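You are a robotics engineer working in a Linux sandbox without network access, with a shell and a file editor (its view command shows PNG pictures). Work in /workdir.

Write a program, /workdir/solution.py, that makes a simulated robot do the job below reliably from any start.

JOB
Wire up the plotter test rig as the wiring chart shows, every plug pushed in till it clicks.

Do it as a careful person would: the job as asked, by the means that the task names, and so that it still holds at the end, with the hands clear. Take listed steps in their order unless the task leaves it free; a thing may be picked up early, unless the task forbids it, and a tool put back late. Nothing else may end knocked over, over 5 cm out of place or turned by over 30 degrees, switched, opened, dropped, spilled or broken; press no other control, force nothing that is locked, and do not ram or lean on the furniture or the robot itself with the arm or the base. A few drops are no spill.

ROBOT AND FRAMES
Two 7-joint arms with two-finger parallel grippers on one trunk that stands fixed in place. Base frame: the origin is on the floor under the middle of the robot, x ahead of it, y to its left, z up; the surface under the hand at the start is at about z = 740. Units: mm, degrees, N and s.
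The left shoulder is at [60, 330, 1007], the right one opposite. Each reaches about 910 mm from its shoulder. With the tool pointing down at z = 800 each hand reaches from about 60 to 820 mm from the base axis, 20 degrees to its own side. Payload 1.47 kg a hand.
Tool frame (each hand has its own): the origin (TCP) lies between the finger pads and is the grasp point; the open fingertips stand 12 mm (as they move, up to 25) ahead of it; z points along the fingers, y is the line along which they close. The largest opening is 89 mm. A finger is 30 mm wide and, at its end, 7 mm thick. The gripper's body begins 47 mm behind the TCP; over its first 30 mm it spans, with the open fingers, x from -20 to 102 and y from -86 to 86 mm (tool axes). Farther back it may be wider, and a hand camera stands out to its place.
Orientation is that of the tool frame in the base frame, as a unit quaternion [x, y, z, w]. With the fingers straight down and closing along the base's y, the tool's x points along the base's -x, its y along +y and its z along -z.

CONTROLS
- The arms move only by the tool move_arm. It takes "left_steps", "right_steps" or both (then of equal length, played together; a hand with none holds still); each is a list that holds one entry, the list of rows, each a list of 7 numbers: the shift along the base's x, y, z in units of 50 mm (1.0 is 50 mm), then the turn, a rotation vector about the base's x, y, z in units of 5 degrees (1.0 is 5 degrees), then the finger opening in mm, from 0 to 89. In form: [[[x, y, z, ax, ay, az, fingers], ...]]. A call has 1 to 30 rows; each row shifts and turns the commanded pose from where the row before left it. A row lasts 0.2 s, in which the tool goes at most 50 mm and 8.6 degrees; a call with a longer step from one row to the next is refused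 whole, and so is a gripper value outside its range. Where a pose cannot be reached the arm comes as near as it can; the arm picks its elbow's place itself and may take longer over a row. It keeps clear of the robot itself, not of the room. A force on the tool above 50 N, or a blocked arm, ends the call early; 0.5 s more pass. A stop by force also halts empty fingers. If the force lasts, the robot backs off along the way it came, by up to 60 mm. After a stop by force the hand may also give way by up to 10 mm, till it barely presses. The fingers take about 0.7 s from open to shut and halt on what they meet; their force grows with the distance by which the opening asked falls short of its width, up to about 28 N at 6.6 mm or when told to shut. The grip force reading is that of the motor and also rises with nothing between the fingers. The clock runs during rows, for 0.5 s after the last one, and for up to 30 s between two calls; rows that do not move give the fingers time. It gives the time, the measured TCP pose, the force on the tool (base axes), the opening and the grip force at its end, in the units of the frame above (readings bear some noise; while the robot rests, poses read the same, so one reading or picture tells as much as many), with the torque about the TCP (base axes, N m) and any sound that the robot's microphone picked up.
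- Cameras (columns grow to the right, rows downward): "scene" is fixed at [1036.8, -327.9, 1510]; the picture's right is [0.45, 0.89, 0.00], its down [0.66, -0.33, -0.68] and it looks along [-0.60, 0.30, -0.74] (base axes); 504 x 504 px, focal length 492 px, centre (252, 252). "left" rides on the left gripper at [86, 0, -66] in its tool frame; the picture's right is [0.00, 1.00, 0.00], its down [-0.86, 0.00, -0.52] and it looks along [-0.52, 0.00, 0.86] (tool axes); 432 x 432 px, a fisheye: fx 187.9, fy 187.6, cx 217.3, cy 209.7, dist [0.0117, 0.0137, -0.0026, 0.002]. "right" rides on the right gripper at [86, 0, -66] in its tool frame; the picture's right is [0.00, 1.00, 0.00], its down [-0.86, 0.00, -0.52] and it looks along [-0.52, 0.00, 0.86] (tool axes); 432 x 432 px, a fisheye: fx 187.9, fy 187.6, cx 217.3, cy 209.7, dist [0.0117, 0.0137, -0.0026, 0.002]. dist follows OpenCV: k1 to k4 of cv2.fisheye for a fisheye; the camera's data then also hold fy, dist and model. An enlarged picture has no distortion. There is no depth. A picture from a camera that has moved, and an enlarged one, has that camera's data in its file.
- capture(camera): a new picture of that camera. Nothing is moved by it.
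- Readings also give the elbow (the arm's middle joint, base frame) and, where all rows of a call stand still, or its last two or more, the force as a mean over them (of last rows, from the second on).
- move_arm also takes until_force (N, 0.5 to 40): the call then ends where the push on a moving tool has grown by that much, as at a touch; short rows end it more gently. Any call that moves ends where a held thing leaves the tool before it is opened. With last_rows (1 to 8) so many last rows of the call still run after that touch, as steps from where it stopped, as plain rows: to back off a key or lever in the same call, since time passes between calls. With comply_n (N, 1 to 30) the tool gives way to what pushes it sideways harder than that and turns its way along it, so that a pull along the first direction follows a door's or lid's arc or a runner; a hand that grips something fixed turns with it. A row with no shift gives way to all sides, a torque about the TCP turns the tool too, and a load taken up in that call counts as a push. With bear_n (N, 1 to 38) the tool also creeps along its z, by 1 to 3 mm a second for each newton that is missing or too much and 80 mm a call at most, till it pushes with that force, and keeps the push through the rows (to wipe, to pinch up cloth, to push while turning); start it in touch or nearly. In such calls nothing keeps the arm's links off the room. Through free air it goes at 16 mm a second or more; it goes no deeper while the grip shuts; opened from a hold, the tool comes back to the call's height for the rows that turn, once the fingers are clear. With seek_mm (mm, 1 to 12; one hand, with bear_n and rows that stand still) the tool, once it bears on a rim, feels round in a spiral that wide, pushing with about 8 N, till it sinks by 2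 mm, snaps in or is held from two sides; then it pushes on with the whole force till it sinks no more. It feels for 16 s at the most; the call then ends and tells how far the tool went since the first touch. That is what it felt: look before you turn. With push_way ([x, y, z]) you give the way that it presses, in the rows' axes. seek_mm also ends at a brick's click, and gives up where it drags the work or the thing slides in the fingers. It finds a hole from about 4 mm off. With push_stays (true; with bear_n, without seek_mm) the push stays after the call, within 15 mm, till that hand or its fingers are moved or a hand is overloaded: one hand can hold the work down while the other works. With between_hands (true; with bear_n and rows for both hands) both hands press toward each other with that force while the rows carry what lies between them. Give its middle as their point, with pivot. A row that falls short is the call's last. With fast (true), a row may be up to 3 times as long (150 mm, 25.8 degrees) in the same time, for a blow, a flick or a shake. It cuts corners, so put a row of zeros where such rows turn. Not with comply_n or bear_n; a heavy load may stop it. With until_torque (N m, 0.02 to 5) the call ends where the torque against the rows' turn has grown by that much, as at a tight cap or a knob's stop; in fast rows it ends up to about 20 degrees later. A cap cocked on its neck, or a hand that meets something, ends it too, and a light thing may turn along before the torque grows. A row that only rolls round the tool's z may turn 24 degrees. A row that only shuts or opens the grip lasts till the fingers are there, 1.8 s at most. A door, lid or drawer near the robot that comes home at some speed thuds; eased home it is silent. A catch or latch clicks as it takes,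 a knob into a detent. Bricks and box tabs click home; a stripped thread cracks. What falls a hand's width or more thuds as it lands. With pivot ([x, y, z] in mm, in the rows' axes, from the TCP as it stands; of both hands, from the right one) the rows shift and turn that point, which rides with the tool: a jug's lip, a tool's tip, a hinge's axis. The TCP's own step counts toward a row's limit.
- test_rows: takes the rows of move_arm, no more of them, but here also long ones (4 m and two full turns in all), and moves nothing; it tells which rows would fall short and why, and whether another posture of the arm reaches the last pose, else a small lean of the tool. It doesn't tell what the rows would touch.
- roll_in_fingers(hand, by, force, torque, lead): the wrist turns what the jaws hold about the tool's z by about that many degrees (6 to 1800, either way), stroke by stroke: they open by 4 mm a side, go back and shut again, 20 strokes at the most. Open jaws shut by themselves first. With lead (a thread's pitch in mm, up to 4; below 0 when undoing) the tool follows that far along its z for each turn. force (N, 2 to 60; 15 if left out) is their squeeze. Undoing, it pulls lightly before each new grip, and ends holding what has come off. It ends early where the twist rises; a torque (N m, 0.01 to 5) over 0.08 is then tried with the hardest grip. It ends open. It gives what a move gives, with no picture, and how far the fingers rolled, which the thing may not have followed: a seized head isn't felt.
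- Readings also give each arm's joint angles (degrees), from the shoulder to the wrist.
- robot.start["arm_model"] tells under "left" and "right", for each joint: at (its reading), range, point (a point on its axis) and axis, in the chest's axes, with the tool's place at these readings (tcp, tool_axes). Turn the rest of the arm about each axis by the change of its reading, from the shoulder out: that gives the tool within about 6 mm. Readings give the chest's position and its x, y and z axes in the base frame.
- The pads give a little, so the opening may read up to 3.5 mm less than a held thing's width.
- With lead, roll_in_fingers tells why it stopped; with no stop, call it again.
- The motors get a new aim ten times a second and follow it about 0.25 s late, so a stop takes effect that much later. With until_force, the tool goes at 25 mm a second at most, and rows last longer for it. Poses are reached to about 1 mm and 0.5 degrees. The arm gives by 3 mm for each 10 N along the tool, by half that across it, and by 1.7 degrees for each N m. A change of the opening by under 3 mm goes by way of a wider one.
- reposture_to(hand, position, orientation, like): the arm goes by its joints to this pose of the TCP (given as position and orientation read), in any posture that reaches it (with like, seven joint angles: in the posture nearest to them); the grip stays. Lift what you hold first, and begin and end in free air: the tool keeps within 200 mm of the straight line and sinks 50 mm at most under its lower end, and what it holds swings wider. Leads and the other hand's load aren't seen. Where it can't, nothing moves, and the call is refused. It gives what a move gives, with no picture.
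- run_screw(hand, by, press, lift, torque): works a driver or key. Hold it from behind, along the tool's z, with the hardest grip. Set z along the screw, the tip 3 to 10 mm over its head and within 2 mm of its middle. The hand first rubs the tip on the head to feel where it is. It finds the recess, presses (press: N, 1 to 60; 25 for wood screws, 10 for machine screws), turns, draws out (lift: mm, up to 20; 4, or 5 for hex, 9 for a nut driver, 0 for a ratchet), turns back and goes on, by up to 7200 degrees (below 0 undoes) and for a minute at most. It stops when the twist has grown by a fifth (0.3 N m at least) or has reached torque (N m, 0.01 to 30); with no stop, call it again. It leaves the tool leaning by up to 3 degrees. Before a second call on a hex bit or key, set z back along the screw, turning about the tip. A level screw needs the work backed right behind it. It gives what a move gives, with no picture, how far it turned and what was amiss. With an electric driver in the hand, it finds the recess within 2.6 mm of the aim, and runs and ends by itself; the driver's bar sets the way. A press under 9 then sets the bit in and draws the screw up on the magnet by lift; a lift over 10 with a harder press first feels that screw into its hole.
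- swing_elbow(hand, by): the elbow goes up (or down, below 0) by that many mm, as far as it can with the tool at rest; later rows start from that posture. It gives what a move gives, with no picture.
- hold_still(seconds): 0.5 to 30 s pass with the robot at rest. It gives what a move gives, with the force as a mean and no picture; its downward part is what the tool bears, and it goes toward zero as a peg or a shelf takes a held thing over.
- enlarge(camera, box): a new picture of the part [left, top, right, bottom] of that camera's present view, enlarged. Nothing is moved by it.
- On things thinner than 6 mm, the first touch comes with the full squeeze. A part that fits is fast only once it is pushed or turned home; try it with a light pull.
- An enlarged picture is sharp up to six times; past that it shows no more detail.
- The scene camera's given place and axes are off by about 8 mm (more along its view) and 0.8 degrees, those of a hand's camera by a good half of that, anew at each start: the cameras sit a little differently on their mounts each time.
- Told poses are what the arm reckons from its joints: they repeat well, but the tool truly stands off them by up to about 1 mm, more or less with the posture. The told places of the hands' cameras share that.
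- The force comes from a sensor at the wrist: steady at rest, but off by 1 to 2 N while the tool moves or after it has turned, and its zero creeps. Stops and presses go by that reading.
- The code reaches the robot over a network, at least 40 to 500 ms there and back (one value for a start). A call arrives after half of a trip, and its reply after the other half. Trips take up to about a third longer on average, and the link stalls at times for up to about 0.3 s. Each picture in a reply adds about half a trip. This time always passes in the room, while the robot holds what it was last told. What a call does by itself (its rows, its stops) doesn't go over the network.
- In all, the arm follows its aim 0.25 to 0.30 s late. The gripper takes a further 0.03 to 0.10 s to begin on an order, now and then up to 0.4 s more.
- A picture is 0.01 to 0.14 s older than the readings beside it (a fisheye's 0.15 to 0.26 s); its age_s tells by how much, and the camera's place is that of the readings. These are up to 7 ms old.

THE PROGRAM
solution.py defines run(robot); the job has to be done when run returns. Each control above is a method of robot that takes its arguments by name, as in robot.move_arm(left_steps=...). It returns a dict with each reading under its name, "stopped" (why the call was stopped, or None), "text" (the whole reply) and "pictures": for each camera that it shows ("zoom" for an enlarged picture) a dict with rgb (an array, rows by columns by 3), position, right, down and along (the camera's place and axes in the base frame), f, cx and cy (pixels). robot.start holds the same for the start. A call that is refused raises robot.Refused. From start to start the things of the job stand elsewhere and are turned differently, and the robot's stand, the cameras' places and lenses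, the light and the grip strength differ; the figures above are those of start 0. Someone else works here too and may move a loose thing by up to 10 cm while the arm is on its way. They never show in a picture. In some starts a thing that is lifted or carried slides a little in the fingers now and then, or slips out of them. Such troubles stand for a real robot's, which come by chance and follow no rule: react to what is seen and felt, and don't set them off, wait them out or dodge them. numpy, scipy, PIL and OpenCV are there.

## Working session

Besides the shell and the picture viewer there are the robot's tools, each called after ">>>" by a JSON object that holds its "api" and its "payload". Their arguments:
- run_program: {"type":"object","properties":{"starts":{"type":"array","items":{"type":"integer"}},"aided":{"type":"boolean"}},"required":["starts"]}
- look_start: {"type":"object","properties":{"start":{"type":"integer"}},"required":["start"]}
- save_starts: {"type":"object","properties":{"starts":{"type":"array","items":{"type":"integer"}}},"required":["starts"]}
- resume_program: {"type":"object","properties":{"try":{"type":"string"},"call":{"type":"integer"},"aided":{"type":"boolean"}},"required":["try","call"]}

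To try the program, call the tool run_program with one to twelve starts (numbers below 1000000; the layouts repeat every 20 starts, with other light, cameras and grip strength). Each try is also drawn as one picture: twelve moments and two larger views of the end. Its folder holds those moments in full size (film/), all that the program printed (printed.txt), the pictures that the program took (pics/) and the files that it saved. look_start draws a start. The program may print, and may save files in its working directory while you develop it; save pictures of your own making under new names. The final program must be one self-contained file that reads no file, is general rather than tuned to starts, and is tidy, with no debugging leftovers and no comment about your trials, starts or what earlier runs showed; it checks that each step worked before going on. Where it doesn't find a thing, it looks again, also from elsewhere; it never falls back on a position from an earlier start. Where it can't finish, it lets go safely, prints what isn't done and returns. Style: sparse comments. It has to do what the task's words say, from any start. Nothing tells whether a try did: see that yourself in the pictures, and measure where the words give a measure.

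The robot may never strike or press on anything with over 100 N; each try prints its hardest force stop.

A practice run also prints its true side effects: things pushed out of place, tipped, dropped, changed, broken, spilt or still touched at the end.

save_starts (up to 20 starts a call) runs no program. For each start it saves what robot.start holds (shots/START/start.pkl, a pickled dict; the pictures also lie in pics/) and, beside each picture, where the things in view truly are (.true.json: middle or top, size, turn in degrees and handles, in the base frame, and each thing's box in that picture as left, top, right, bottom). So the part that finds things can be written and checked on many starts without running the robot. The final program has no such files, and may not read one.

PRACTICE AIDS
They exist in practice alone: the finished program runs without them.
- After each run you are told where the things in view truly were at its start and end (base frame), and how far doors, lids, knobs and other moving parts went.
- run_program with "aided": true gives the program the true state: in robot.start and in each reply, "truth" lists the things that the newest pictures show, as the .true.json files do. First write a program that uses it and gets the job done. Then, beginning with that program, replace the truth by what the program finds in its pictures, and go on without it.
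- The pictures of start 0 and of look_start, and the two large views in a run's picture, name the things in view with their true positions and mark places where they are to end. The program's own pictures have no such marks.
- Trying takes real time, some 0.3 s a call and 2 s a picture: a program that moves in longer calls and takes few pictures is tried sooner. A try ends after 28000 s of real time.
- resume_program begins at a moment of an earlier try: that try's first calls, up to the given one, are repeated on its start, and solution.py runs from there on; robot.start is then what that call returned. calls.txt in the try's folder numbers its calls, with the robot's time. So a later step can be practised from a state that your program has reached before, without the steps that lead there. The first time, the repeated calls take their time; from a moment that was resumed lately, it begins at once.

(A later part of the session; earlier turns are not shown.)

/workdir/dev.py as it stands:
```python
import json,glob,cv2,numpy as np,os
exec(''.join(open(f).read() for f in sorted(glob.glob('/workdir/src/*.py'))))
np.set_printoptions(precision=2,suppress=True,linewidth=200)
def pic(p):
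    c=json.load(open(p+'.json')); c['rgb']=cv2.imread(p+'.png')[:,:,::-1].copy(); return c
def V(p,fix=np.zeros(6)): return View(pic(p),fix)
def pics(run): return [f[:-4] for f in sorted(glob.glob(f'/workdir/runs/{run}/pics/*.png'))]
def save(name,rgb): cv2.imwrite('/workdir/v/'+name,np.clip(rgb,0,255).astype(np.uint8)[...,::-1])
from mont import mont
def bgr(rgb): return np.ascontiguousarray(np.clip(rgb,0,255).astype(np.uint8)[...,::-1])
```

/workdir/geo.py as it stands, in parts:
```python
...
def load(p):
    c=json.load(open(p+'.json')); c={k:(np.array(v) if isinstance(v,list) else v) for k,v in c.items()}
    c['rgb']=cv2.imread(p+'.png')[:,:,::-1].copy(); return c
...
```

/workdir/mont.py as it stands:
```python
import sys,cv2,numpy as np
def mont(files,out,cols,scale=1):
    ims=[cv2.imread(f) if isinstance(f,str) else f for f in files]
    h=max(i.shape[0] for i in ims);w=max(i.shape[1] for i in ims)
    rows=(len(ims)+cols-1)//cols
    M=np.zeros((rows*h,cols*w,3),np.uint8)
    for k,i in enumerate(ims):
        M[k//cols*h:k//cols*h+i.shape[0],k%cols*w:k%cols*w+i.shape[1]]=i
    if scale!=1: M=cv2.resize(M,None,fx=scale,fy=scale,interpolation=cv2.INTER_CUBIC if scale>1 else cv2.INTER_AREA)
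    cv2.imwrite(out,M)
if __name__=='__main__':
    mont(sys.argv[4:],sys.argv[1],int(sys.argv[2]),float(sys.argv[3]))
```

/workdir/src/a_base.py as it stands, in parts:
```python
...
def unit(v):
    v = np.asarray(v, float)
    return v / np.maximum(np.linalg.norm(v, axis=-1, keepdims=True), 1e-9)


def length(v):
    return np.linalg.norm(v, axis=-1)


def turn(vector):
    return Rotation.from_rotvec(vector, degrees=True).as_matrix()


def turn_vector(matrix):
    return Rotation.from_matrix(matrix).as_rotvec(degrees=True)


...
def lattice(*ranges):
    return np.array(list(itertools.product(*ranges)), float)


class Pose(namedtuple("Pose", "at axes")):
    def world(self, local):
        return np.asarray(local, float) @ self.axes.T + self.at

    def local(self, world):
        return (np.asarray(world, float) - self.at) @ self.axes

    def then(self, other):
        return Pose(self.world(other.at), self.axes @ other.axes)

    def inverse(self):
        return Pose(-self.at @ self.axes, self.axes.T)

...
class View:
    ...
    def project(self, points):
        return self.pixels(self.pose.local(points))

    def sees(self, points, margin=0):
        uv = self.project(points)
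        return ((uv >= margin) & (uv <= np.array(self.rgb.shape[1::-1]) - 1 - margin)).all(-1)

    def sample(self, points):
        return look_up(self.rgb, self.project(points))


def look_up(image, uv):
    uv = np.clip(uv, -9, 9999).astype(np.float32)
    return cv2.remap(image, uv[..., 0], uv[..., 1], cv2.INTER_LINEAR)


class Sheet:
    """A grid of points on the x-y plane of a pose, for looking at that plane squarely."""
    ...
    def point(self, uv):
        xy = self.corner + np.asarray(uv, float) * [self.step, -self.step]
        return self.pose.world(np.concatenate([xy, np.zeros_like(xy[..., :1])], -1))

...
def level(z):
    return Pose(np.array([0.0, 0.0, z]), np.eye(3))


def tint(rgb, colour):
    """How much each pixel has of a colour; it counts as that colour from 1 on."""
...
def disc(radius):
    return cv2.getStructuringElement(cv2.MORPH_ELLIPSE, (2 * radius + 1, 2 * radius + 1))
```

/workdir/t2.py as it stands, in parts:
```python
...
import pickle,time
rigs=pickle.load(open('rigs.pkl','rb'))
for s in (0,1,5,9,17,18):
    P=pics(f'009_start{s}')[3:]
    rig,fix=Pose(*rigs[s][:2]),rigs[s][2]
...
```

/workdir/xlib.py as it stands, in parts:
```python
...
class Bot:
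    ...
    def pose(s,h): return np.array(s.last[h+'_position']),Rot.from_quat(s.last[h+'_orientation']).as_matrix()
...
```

View /workdir/v/a.png

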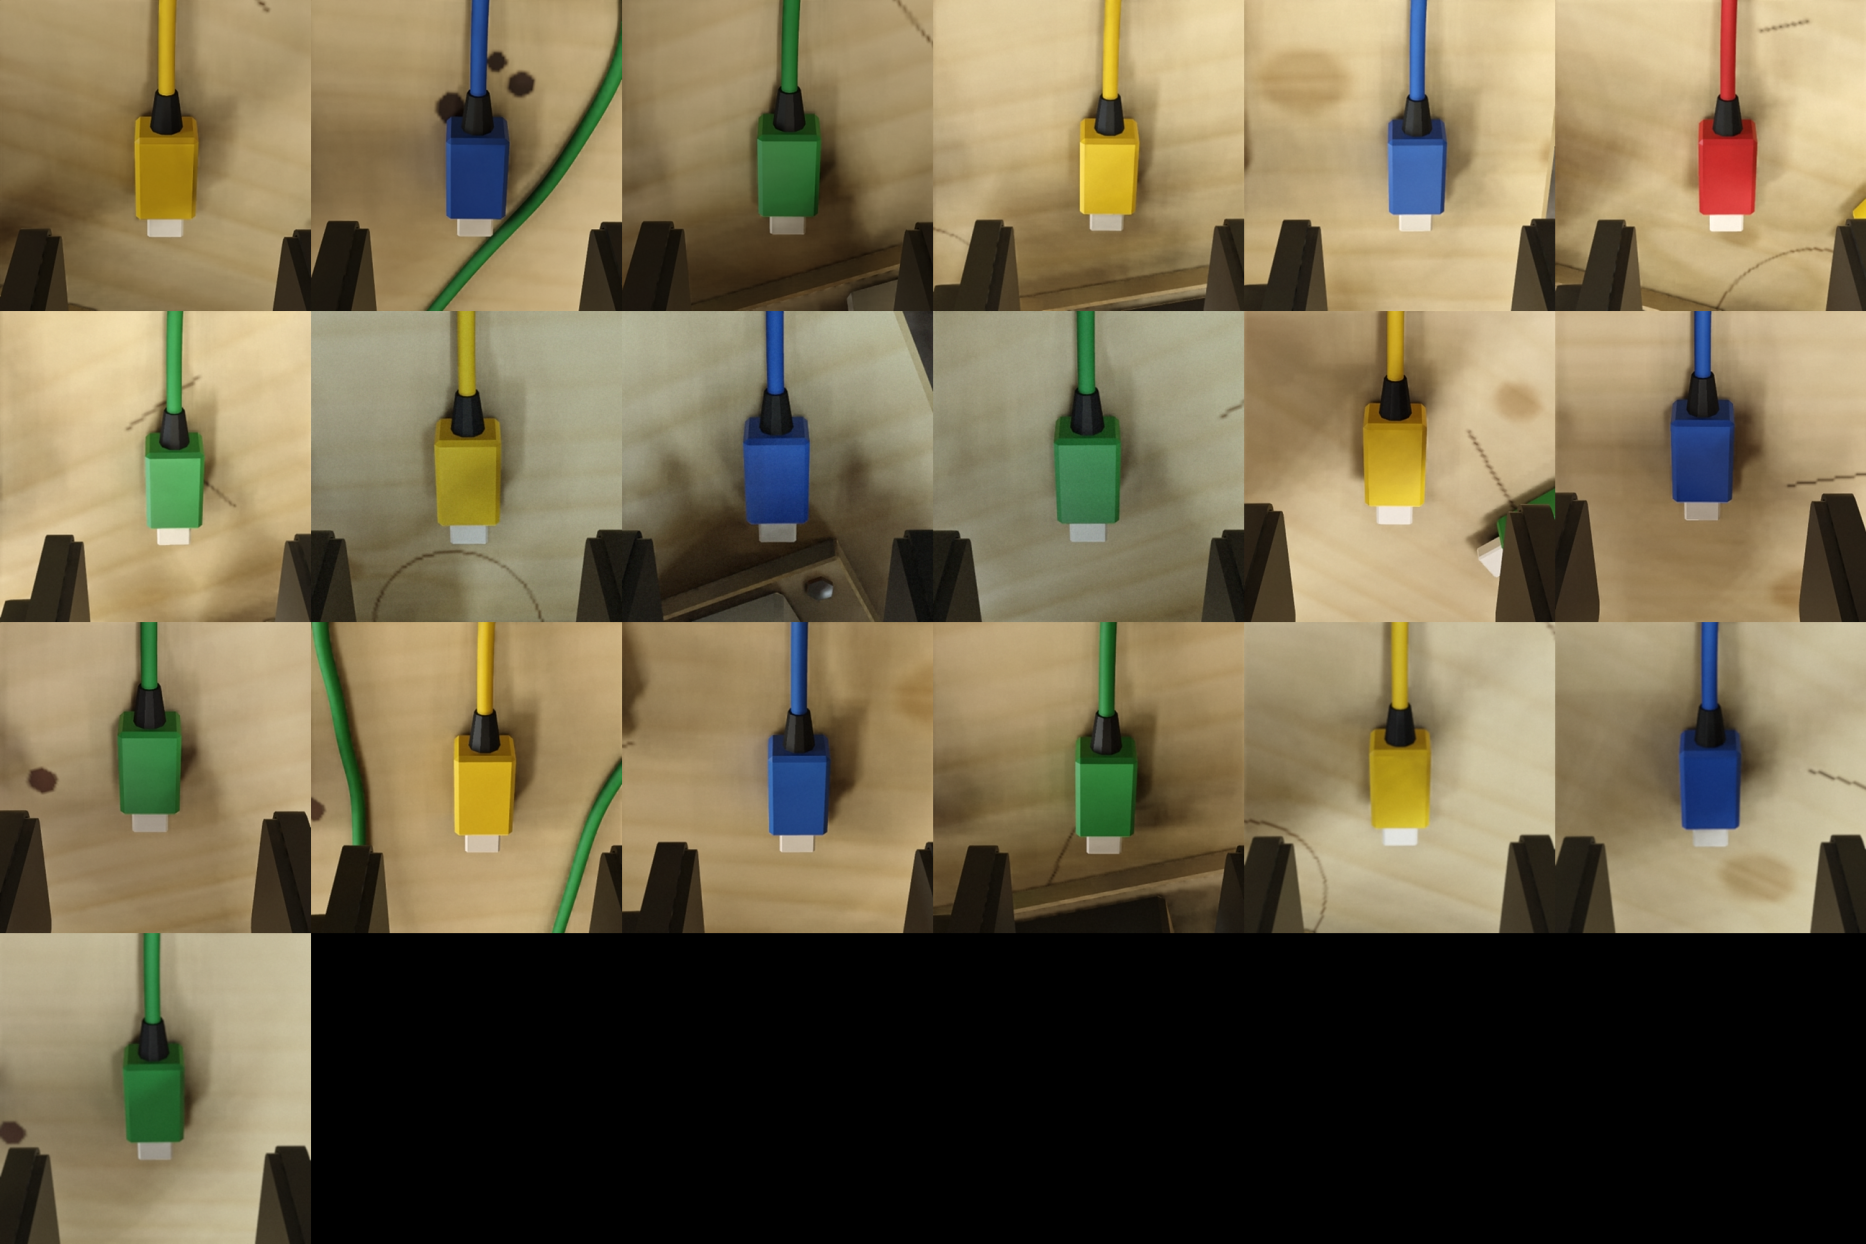

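View /workdir/v/b.png

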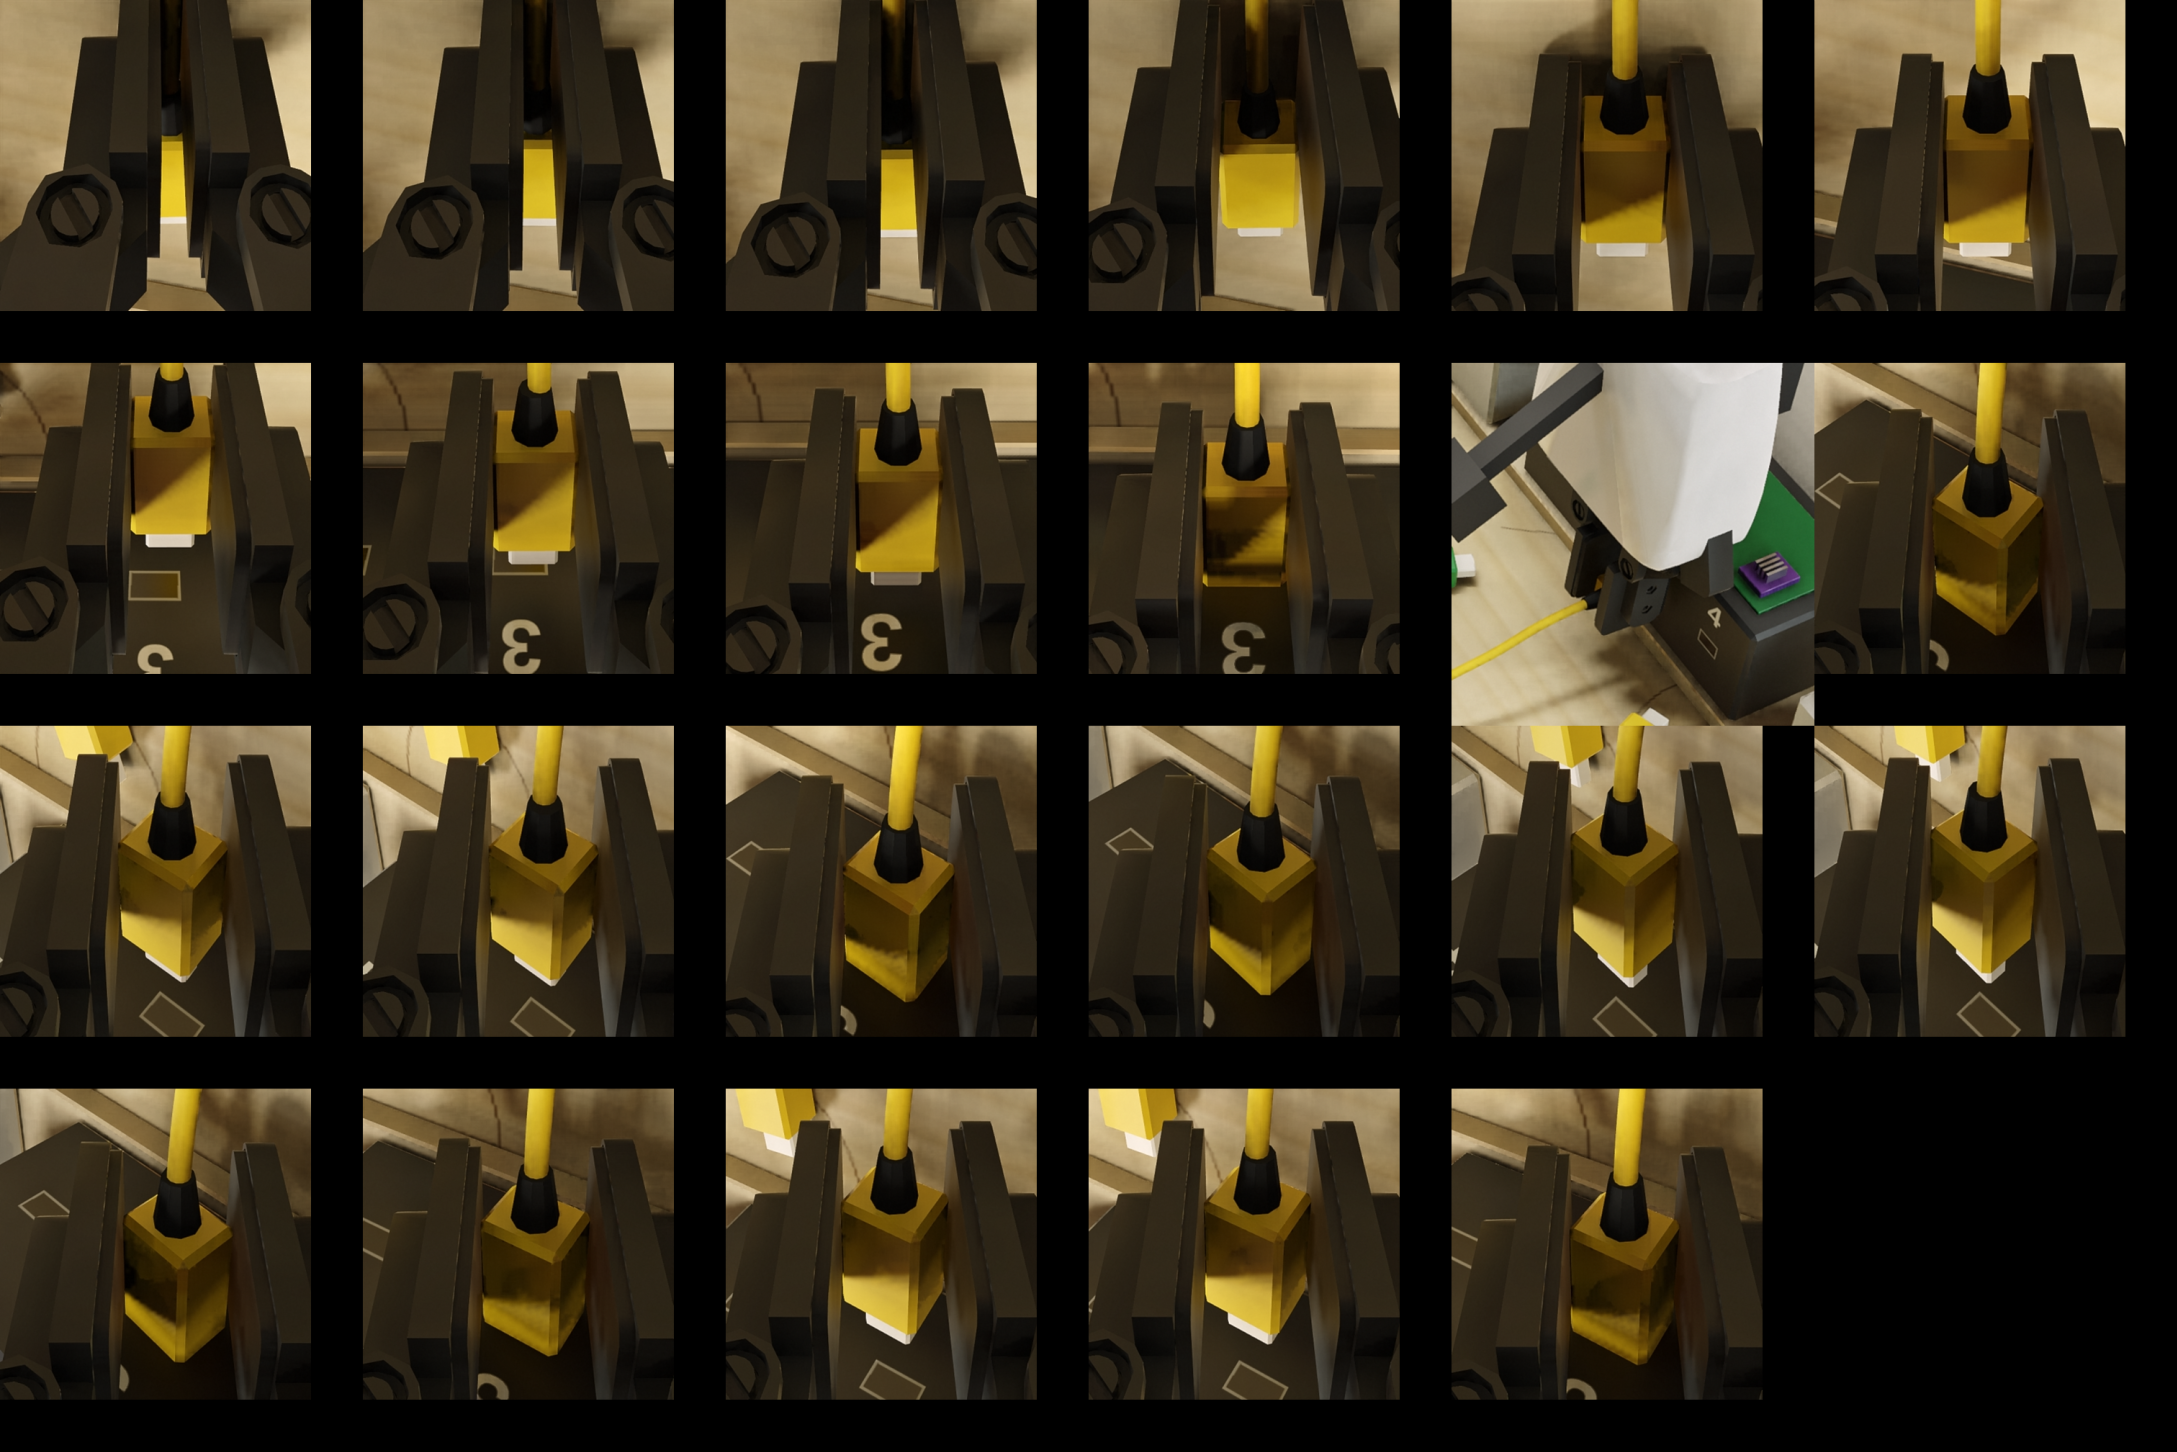

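```bash
cd /workdir && cat > src/c_plug.py <<'E'


# ---------------------------------------------------------------- plugs

PLUG_WIDTH, PLUG_HEIGHT, BODY_END, NOSE_END, BOOT_END = 16.0, 13.0, 13.0, 22.0, -23.0
LYING_Z = TABLE_Z + PLUG_HEIGHT / 2
SIGNS = lattice([-1, 1], [-1, 1], [-1, 1])


def block(half, bevel):
    return np.vstack([SIGNS * (np.array(half) - bevel * (1 - way)) for way in np.eye(3)])


def ring(radius, y):
    angles = np.linspace(0, 2 * np.pi, 16, endpoint=False)
    return np.array([radius * np.cos(angles), 0 * angles + y, radius * np.sin(angles)]).T


PARTS = {"boot": np.vstack([ring(4.2, -BODY_END), ring(2.7, BOOT_END)]),
         "body": block([PLUG_WIDTH / 2, BODY_END, PLUG_HEIGHT / 2], 1.3),
         "nose": block([5.0, 4.5, 2.75], 0.4) + [0, NOSE_END - 4.5, 0]}
SPOTS = {"body": lattice([-5, 0, 5], [-9, -3, 3, 9.5], [5]),
         "beside": np.vstack([lattice([-13, 13], [-8, 0, 8], [0]), lattice([-8, 8], [-23, 22], [0])]),
         "boot": lattice([-1, 1], [-17, -20], [1.5]),
         "nose": lattice([-2, 2], [18.5, 20.5], [2.5]),
         "by nose": np.array([[-9, 21, 0], [9, 21, 0], [0, 28, 0]], float)}


def whiteness(rgb):
    return rgb.min(-1) / (rgb.max(-1) + 25)


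def plug_scores(view, colour, guess, steps):
    """How much like a plug the view looks with guess changed by each step (shift, turn)."""
    turns = turn(steps[:, 3:])
    rgb = {name: view.sample(guess.world(np.einsum("nij,mj->nmi", turns, spots) + steps[:, None, :3]))
           for name, spots in SPOTS.items()}
    body, beside = (np.clip(tint(rgb[name], colour) - 0.5, 0, 1).mean(1) for name in ("body", "beside"))
    bright = rgb["body"].max(-1).mean(1, keepdims=True) + 10
    boot = np.clip((0.95 - rgb["boot"].max(-1) / bright) / 0.55, 0, 1).mean(1)
    nose = whiteness(rgb["nose"]) - whiteness(rgb["by nose"]).mean(1, keepdims=True)
    return 0.5 * (body - beside) + 0.25 * boot + 0.25 * np.clip(nose / 0.14, 0, 1).mean(1)


def stepped(pose, step):
    return pose.then(Pose(step[:3], turn(step[3:])))


def best_step(view, colour, guess, steps):
    scores = plug_scores(view, colour, guess, steps)
    near = np.flatnonzero(scores > scores.max() - 0.03)
    near = near[length(steps[near, 3:] - steps[scores.argmax(), 3:]) < 30]
    return stepped(guess, steps[near].mean(0)), float(scores.max())


def lying_plugs(view, colour, x_range, y_range):
    """The plugs of this colour that lie in that part of the table, as (score, pose), best first."""
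    sheet = Sheet(level(LYING_Z + 3), x_range, y_range, 1.5)
    mask = (tint(view.sample(sheet.points), colour) > 1).astype(np.float32)
    full = cv2.filter2D(mask, -1, disc(5) / disc(5).sum())
    full *= (cv2.blur(mask, (27, 27)) < 0.55) & view.sees(sheet.points, 4)
    steps = lattice(range(-6, 7, 2), range(-6, 7, 2), [0], [0], [0], range(-180, 180, 10))
    finer = lattice(range(-3, 4), range(-3, 4), [0], [0], [0], range(-16, 17, 4))
    found = []
    for _ in range(8):
        if full.max() < 0.6:
            break
        row, column = np.unravel_index(cv2.blur(full, (5, 5)).argmax(), full.shape)
        cv2.circle(full, (int(column), int(row)), 9, 0, -1)
        seed = Pose(sheet.point([column, row]) - 3 * UP, np.eye(3))
        plug, score = best_step(view, colour, best_step(view, colour, seed, steps)[0], finer)
        if score > 0.55:
            found.append((score, plug))
    return distinct(found)


def distinct(found):
    kept = []
    for score, plug in sorted(found, key=lambda item: -item[0]):
        if all(length(plug.at - other.at) > 13 for _, other in kept):
            kept.append((score, plug))
    return kept


def outline(view, plug):
    """Points on the plug's visible outline: their part, place on the plug and outward way."""
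    order = list(PARTS) if plug.local(view.pose.at)[1] < 0 else list(PARTS)[::-1]
    names, places, ways, nearer = [], [], [], []
    for name in order:
        corners = PARTS[name]
        uv = view.project(plug.world(corners)).astype(np.float32)
        hull = cv2.convexHull(uv, returnPoints=False).ravel()
        for a, b in zip(hull, np.roll(hull, -1)):
            count = max(1, round(length(corners[b] - corners[a]) / 1.5))
            way = unit((uv[b] - uv[a])[::-1] * [1, -1])
            for share in (np.arange(count) + 0.5) / count:
                place = corners[a] + share * (corners[b] - corners[a])
                pixel = (uv[a] + share * (uv[b] - uv[a])).tolist()
                if place[1] > BOOT_END + 1 and all(
                        cv2.pointPolygonTest(shape, pixel, True) < -2 for shape in nearer):
                    names.append(name)
                    places.append(place)
                    ways.append(way)
        nearer.append(uv[hull])
    return np.array(names), np.array(places), np.array(ways)


def edges_near(view, colour, plug, reach):
    """The outline's points with the pixels of the edges found across them and their strength."""
    names, places, ways = outline(view, plug)
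    per_mm = view.focal[0] / length(plug.at - view.pose.at)
    offsets = np.arange(-round(reach * 10) - 8, round(reach * 10) + 9) * 0.1 * per_mm
    start = view.project(plug.world(places))
    lines = start[:, None] + ways[:, None] * offsets[:, None]
    aside = ways[:, None, ::-1] * [1, -1] * 0.3 * per_mm
    rgb = sum(look_up(view.rgb, lines + k * aside) for k in (-1, 0, 1)) / 3
    coloured = np.clip(tint(rgb, colour) / 2, 0, 1)
    looks = np.select([names[:, None] == "body", names[:, None] == "nose"],
                      [coloured, whiteness(rgb) * 4], -np.log(rgb.max(-1) + 15) * 1.5)
    looks = cv2.blur(looks.astype(np.float32), (7, 1))
    change = np.clip(looks[:, 3:-13] - looks[:, 13:-3], 0, 1)
    slope = length(rgb[:, 10:-6] - rgb[:, 6:-10]) / (length(rgb[:, 8:-8]).mean(1, keepdims=True) + 30)
    strength = change * slope * np.exp(-0.5 * (offsets[8:-8] / (reach * per_mm)) ** 2)
    best = strength.argmax(1)
    weights = np.sqrt(np.clip(strength.max(1) / 0.12, 0, 1))
    return places, ways, start + ways * offsets[8:-8][best, None], weights, per_mm


def fit_plug(view, colour, guess, doubt):
    """The plug's pose from its outline, and the share of the outline that bears it out.

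    doubt tells how far off guess may be, along and about the plug's own axes.
    """
    step = np.zeros(6)
    for reach in (3.0, 2.0, 1.2, 0.8, 0.6):
        places, ways, edges, weights, per_mm = edges_near(view, colour, stepped(guess, step), reach)

        def misses(q):
            return ((view.project(stepped(guess, q).world(places)) - edges) * ways).sum(1) / per_mm

        for _ in range(3):
            trust = weights / np.sqrt(1 + (misses(step) / (0.3 * reach)) ** 2) / 0.3
            step = solve(lambda q: np.concatenate([misses(q) * trust, q / doubt]), step)
    return stepped(guess, step), float(np.mean((np.abs(misses(step)) < 0.35) & (weights > 0.4)))


def solve(misses, start):
    """One step of Gauss and Newton toward the least squared misses."""
    now = misses(start)
    slopes = np.array([misses(start + 0.01 * way) - now for way in np.eye(len(start))]).T / 0.01
    return start - np.linalg.lstsq(slopes, now, rcond=None)[0]
E
cat > t3.py <<'E'
from dev import *
import pickle,time,re,ast
rigs=pickle.load(open('rigs.pkl','rb'))
def draw(v,plug,c):
    im=cv2.resize(bgr(v.rgb),None,fx=2,fy=2,interpolation=cv2.INTER_CUBIC)
    places,ways,edges,w,_=edges_near(v,c,plug,0.6)
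    for p,e,k in zip(v.project(plug.world(places)),edges,w):
        cv2.circle(im,tuple(np.round((p+.5)*2*16-8).astype(int).tolist()),20,(255,0,255),-1,cv2.LINE_AA,4)
        if k>.4: cv2.circle(im,tuple(np.round((e+.5)*2*16-8).astype(int).tolist()),14,(0,255,0),-1,cv2.LINE_AA,4)
    u,vv=(v.project(plug.at)*2).astype(int)
    return cv2.getRectSubPix(im,(300,520),(float(u),float(vv)))
def hover():
  for s in (0,1,5,9,17,18):
    T=[ast.literal_eval(l) for l in open(f'runs/009_start{s}/printed.txt') if l.startswith("{'name'")]
    for p,t in zip(pics(f'009_start{s}')[3+18:],T):
        yield s,V(p,rigs[s][2]),t
if __name__=='__main__':
  ims=[]
  for s,v,t in hover():
    c=t['name'].split()[0]; x,y,_=t['centre']; t0=time.time()
    F=lying_plugs(v,c,(x-60,x+60),(y-60,y+60))
    F.sort(key=lambda f:length(f[1].at-t['centre']))
    sc,g=F[0]; t1=time.time()
    p,sup=fit_plug(v,c,g,np.array([5,5,1,5,5,15]))
    p2,sup2=fit_plug(v,c,stepped(g,np.array([0,0,1.5,0,90,0])),np.array([5,5,1,5,5,15]))
    d=Pose(np.array(t['centre']),turn([0,0,t['yaw']])).inverse().then(p)
    print(s,c,len(F),round(sc,2),g.local(p.at),'|',d.at,turn_vector(d.axes),round(sup,2),round(sup2,2),round(t1-t0,2),round(time.time()-t1,2))
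    ims.append(draw(v,p,c))
  mont(ims[:18],'v/a.png',6,1)
E
python3 t3.py
```

```text
0 yellow 1 1.0 [-0.21 -0.12  0.92] | [-0.51 -0.1   1.42] [-0.36  0.14  0.21] 1.0 0.62 0.04 0.04
0 blue 1 1.0 [-0.34 -0.28  0.91] | [-0.67  0.11  1.41] [-0.54  0.01 -0.73] 0.94 0.54 0.06 0.06
0 green 1 1.0 [-0.38 -0.16  1.18] | [-0.09 -0.72  1.68] [-0.64 -0.02  0.16] 0.96 0.56 0.03 0.06
1 yellow 1 1.0 [0.11 0.04 0.98] | [-0.66 -0.57  1.48] [-0.56 -0.24 -0.54] 1.0 0.53 0.05 0.06
1 blue 1 1.0 [-0.29  0.59  0.39] | [-0.59  0.25  0.89] [-0.3  -0.28 -0.2 ] 0.93 0.57 0.05 0.06
1 red 1 1.0 [-0.16 -0.    0.54] | [-0.74  0.3   1.04] [-0.29 -0.31 -0.31] 1.0 0.67 0.05 0.06
1 green 1 1.0 [-0.51  0.47  0.52] | [-0.47 -0.03  1.02] [-0.56 -0.37  0.28] 0.96 0.66 0.05 0.05
5 yellow 1 1.0 [-0.21 -0.06  0.78] | [-0.56 -0.06  1.28] [-0.4   0.19  0.67] 1.0 0.64 0.04 0.06
5 blue 1 1.0 [-0.07 -0.11  0.99] | [-0.13 -0.72  1.49] [-0.77 -0.04  0.58] 0.98 0.56 0.02 0.05
5 green 1 1.0 [-0.17  0.08  0.96] | [ 0.27 -0.57  1.46] [-0.7  -0.09  0.23] 0.95 0.61 0.06 0.06
9 yellow 1 1.0 [-0.09  0.62  0.01] | [0.7  1.63 0.51] [-0.92  0.14 -0.33] 1.0 0.62 0.05 0.06
9 blue 2 1.0 [-0.07  0.52  0.21] | [0.85 1.36 0.71] [-1.07 -0.26 -0.2 ] 0.93 0.53 0.04 0.05
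9 green 1 1.0 [-0.17  0.81  0.29] | [0.26 1.62 0.79] [-1.36 -0.05  0.09] 0.97 0.59 0.04 0.05
17 yellow 1 1.0 [-0.07 -0.08  0.64] | [-0.8  -0.48  0.14] [-0.75 -0.38 -0.17] 0.96 0.69 0.02 0.04
17 blue 1 1.0 [-0.17  0.42  0.82] | [-1.07 -0.73  1.32] [-1.13 -0.53 -0.18] 0.92 0.53 0.04 0.04
17 green 1 1.0 [ 0.66 -0.13  0.78] | [-0.3  -0.2   1.28] [-0.7  -1.51 -0.28] 0.97 0.69 0.04 0.05
18 yellow 1 1.0 [-0.08  0.13  0.36] | [-0.49  1.01  0.86] [-0.37  0.34  0.1 ] 1.0 0.64 0.05 0.06
18 blue 1 1.0 [0.3  0.07 0.48] | [-0.09  0.12  0.98] [-0.64  0.37  0.25] 1.0 0.65 0.03 0.06
18 green 1 1.0 [-0.15  0.45  0.73] | [0.3  0.56 1.23] [-0.63 -0.23  0.51] 0.94 0.53 0.05 0.06
```

View /workdir/v/a.png

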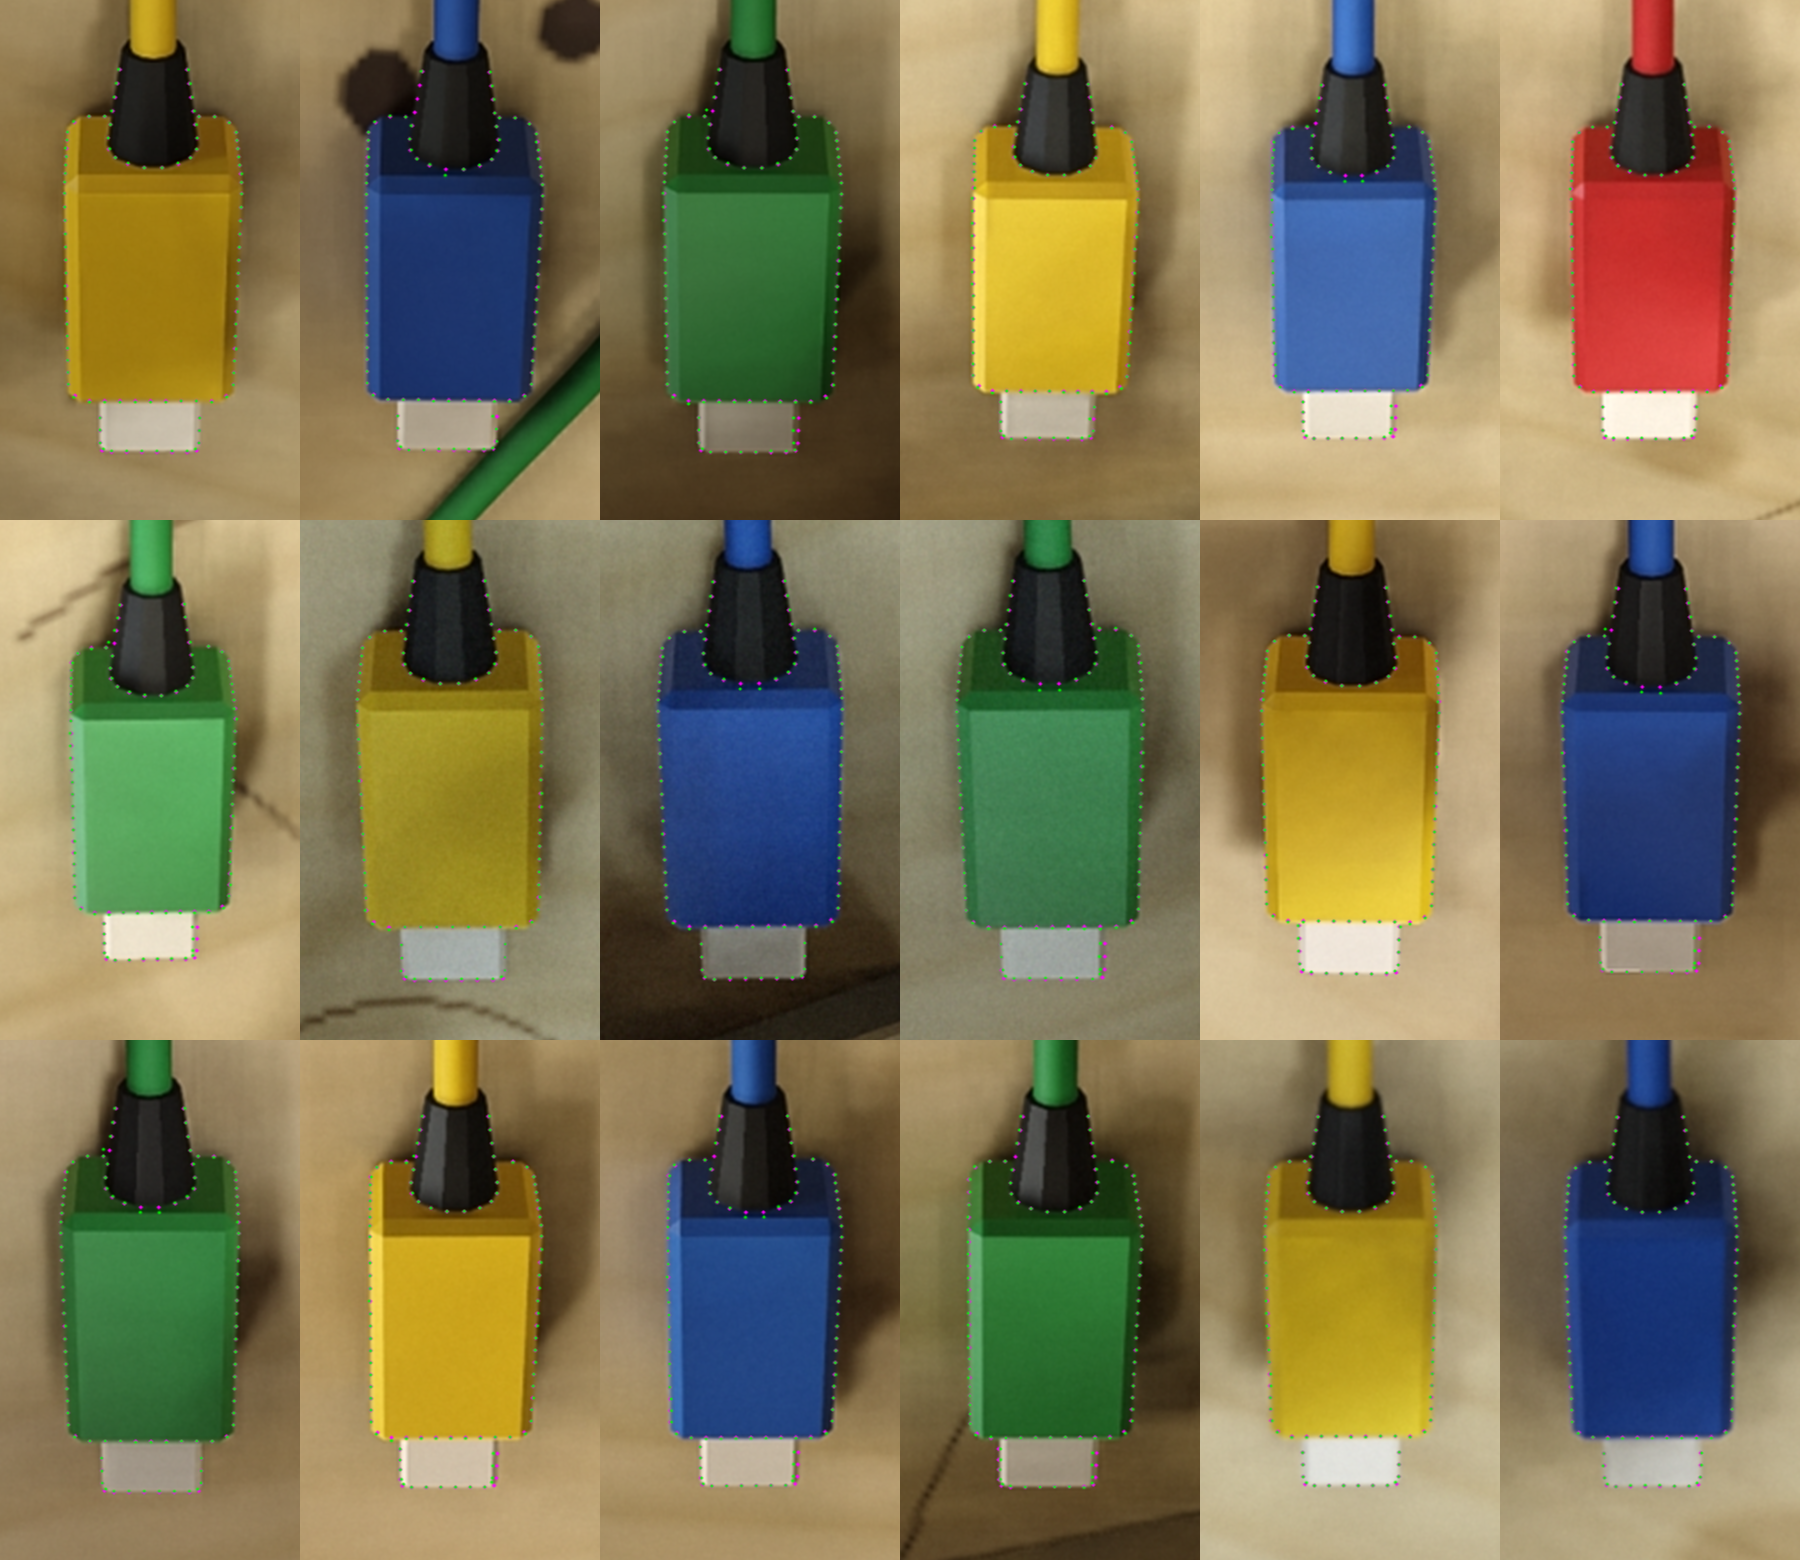

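```bash
cd /workdir && cat > t4.py <<'E'
from t3 import *
import dev
fix=rigs[0][2]
CAM=Pose(np.array([86,0,-66.]),np.array([[0,1,0],[-.8563,0,-.5165],[-.5165,0,.8563]]).T)
FACE=np.array([[0,-1,0],[-1,0,0],[0,0,-1.]]).T
L=[(p,0) for p in pics('004_start0')[7:9]+pics('005_start0')[:4]]+[(p,1) for p in pics('007_start0')]
data=[]
ims=[]
for p,diag in L:
    v=V(p,fix); tool=v.told.then(CAM.inverse())
    g=tool.then(Pose(np.array([0,0,17.]),FACE.T))
    if diag: g=stepped(g,np.array([0,0,0,0,38,0.]))
    steps=lattice([0],range(-10,11,2),range(-8,9,2),range(-24,25,8),[0],[0])
    g2,sc=best_step(v,'yellow',g,steps)
    q,sup=fit_plug(v,'yellow',g2,np.array([5,5,5,10,10,5]))
    h=tool.inverse().then(q)
    print(p[-14:],round(sc,2),round(sup,2),h.at,turn_vector(FACE@h.axes),'| world',q.at,turn_vector(q.axes),g2.local(q.at))
    ims.append(draw(v,q,'yellow')); data.append((v,'yellow',q,0))
mont(ims[:18],'v/a.png',6,1)
for s,v,t in hover():
    c=t['name'].split()[0]
    g=Pose(np.array([*t['centre'][:2],LYING_Z]),turn([0,0,t['yaw']]))
    data.append((v,c,fit_plug(v,c,g,np.array([5,5,1,5,5,15]))[0],1))
def parts(d):
    w,l,h,b,r1,r2,nw,nh,ne=d
    return {"boot": np.vstack([ring(r1, -l), ring(r2, -23)]),"body": block([w,l,h], b),"nose": block([nw, 4.5, nh], 0.4) + [0, ne - 4.5, 0]}
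d0=np.array([8,13,6.5,1.3,4.2,2.7,5,2.75,22])
obs=[]
for v,c,q,tab in data:
    E=edges_near(v,c,q,.6)
    names=outline(v,q)[0]
    obs.append((v,q,tab,names,E))
def res(x):
    P=parts(x[:9]); out=[]
    for k,(v,q,tab,names,(places,ways,edges,w,pm)) in enumerate(obs):
        st=x[9+6*k:15+6*k]; p=stepped(q,st); r=np.zeros(len(names))
        for n in P:
            m=names==n
            if m.any():
                uv=v.project(p.world(P[n])); r[m]=(ways[m]@uv.T).max(1)-(edges[m]*ways[m]).sum(1)
        out.append(r/pm*w/.1)
        out.append(st/10)
        if tab: out.append([(p.at[2]-746.2)/1,p.axes[2,1]*57/.3,p.axes[2,0]*57/.3])
    out.append((x[:9]-d0)/[.02,1,.02,1,1,1,1,1,1])
    return np.concatenate(out)
r=least_squares(res,np.r_[d0,np.zeros(6*len(obs))],loss='cauchy',max_nfev=12)
print(r.x[:9])
print(np.array([stepped(o[1],r.x[9+6*k:15+6*k]).at[2] for k,o in enumerate(obs) if o[2]]))
E
python3 t4.py
```

```text
/pics/058_zoom 0.87 0.66 [-19.81   0.31  29.09] [ 5.07 -0.72 -0.51] | world [550.5   60.4  737.64] [ 5.13  0.31 19.41] [ -0.31  20.04 -14.64]
/pics/063_zoom 0.85 0.58 [-17.74   0.28  26.79] [ 7.88  0.43 -1.19] | world [550.87  58.8  768.94] [ 7.72  1.95 18.69] [ -0.28  15.18 -11.77]
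/pics/066_zoom 0.88 0.54 [-13.71   0.19  24.08] [ 3.15  6.22 -0.  ] | world [561.43  72.84 778.74] [3.16 6.12 0.14] [ -0.19  13.28 -10.33]
/pics/068_zoom 0.9 0.54 [-15.74   0.28  25.86] [ 3.82  1.67 -1.04] | world [560.99  89.99 776.75] [ 4.1   2.03 -0.95] [ -0.28  15.54 -11.81]
/pics/072_zoom 0.89 0.59 [-18.12   0.22  27.82] [ 4.74 -0.48 -1.18] | world [561.09 102.82 774.78] [ 4.73 -0.15 -1.21] [ -0.22  18.16 -13.43]
/pics/075_zoom 0.69 0.42 [-13.67   0.42  17.31] [35.53  2.89  2.91] | world [563.64 107.02 781.41] [32.74  1.43  2.52] [-0.42  2.11 -6.75]
/pics/086_zoom 0.72 0.36 [-10.62  -1.81  14.05] [15.96 28.3  -2.62] | world [564.44 101.54 781.61] [ 16.08 -10.51   1.82] [-0.39  0.34 -0.76]
/pics/089_zoom 0.78 0.87 [-9.55 -0.08 15.17] [-1.9  37.27  0.06] | world [563.78  70.71 779.82] [-1.4  -1.68 -1.64] [-1.06 -0.42  0.53]
/pics/100_zoom 0.8 0.87 [-9.53 -0.14 15.27] [-1.73 37.19 -0.6 ] | world [564.09  70.23 779.95] [-1.38 -1.62 -2.28] [-0.96 -0.26  1.5 ]
/pics/105_zoom 0.7 0.83 [-9.66 -0.19 15.43] [-1.14 37.47 -0.66] | world [563.34 100.68 779.64] [-2.02 -2.17 -2.99] [-0.82  4.57  1.  ]
/pics/114_zoom 0.68 0.86 [-9.12 -0.15 16.77] [ 0.42 46.66  0.94] | world [564.17 100.14 779.1 ] [ 0.24  1.65 -0.23] [-0.03  1.56 -1.35]
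/pics/117_zoom 0.76 0.97 [-9.28 -0.13 16.89] [ 0.31 46.13  0.74] | world [564.44  70.52 779.45] [ 0.28  1.09 -0.49] [ 0.04 -0.32 -2.83]
/pics/128_zoom 0.78 0.95 [-9.12 -0.13 16.74] [ 0.55 46.72  0.29] | world [564.52  69.99 780.04] [ 0.63  1.64 -0.83] [-0.06  1.12 -1.72]
/pics/132_zoom 0.67 0.51 [-7.98 -1.73 10.79] [-29.73  43.77   0.2 ] | world [560.73  99.83 784.45] [-27.54   0.02 -11.41] [-2.46 -2.64  0.97]
/pics/142_zoom 0.7 0.42 [-8.98 -1.88 13.66] [14.27 22.97 -3.2 ] | world [564.17 100.25 782.55] [14.36 -7.1  -0.33] [-0.58 -1.37 -0.79]
/pics/144_zoom 0.74 0.88 [-9.11 -0.04 16.75] [ 0.84 31.95  0.63] | world [564.18  70.33 778.44] [ 0.57  1.76 -0.24] [-0.13  1.62 -0.22]
/pics/155_zoom 0.74 0.88 [-9.18 -0.06 16.78] [ 1.   31.41  0.18] | world [564.46  70.21 778.91] [ 0.82  1.23 -0.6 ] [-0.09  0.51  1.54]
/pics/159_zoom 0.66 0.41 [-10.47  -1.49  15.29] [13.03 15.06 -3.48] | world [564.52 102.27 781.07] [ 11.42 -15.4   -1.9 ] [ 0.12 -0.15 -1.79]
[ 7.99 13.02  6.47  1.24  4.11  2.76  4.98  2.46 22.08]
[747.61 747.48 747.9  747.64 746.91 747.06 747.08 747.34 747.65 747.62 746.48 746.71 746.73 747.23 747.39 747.61 746.84 747.   747.25]
```

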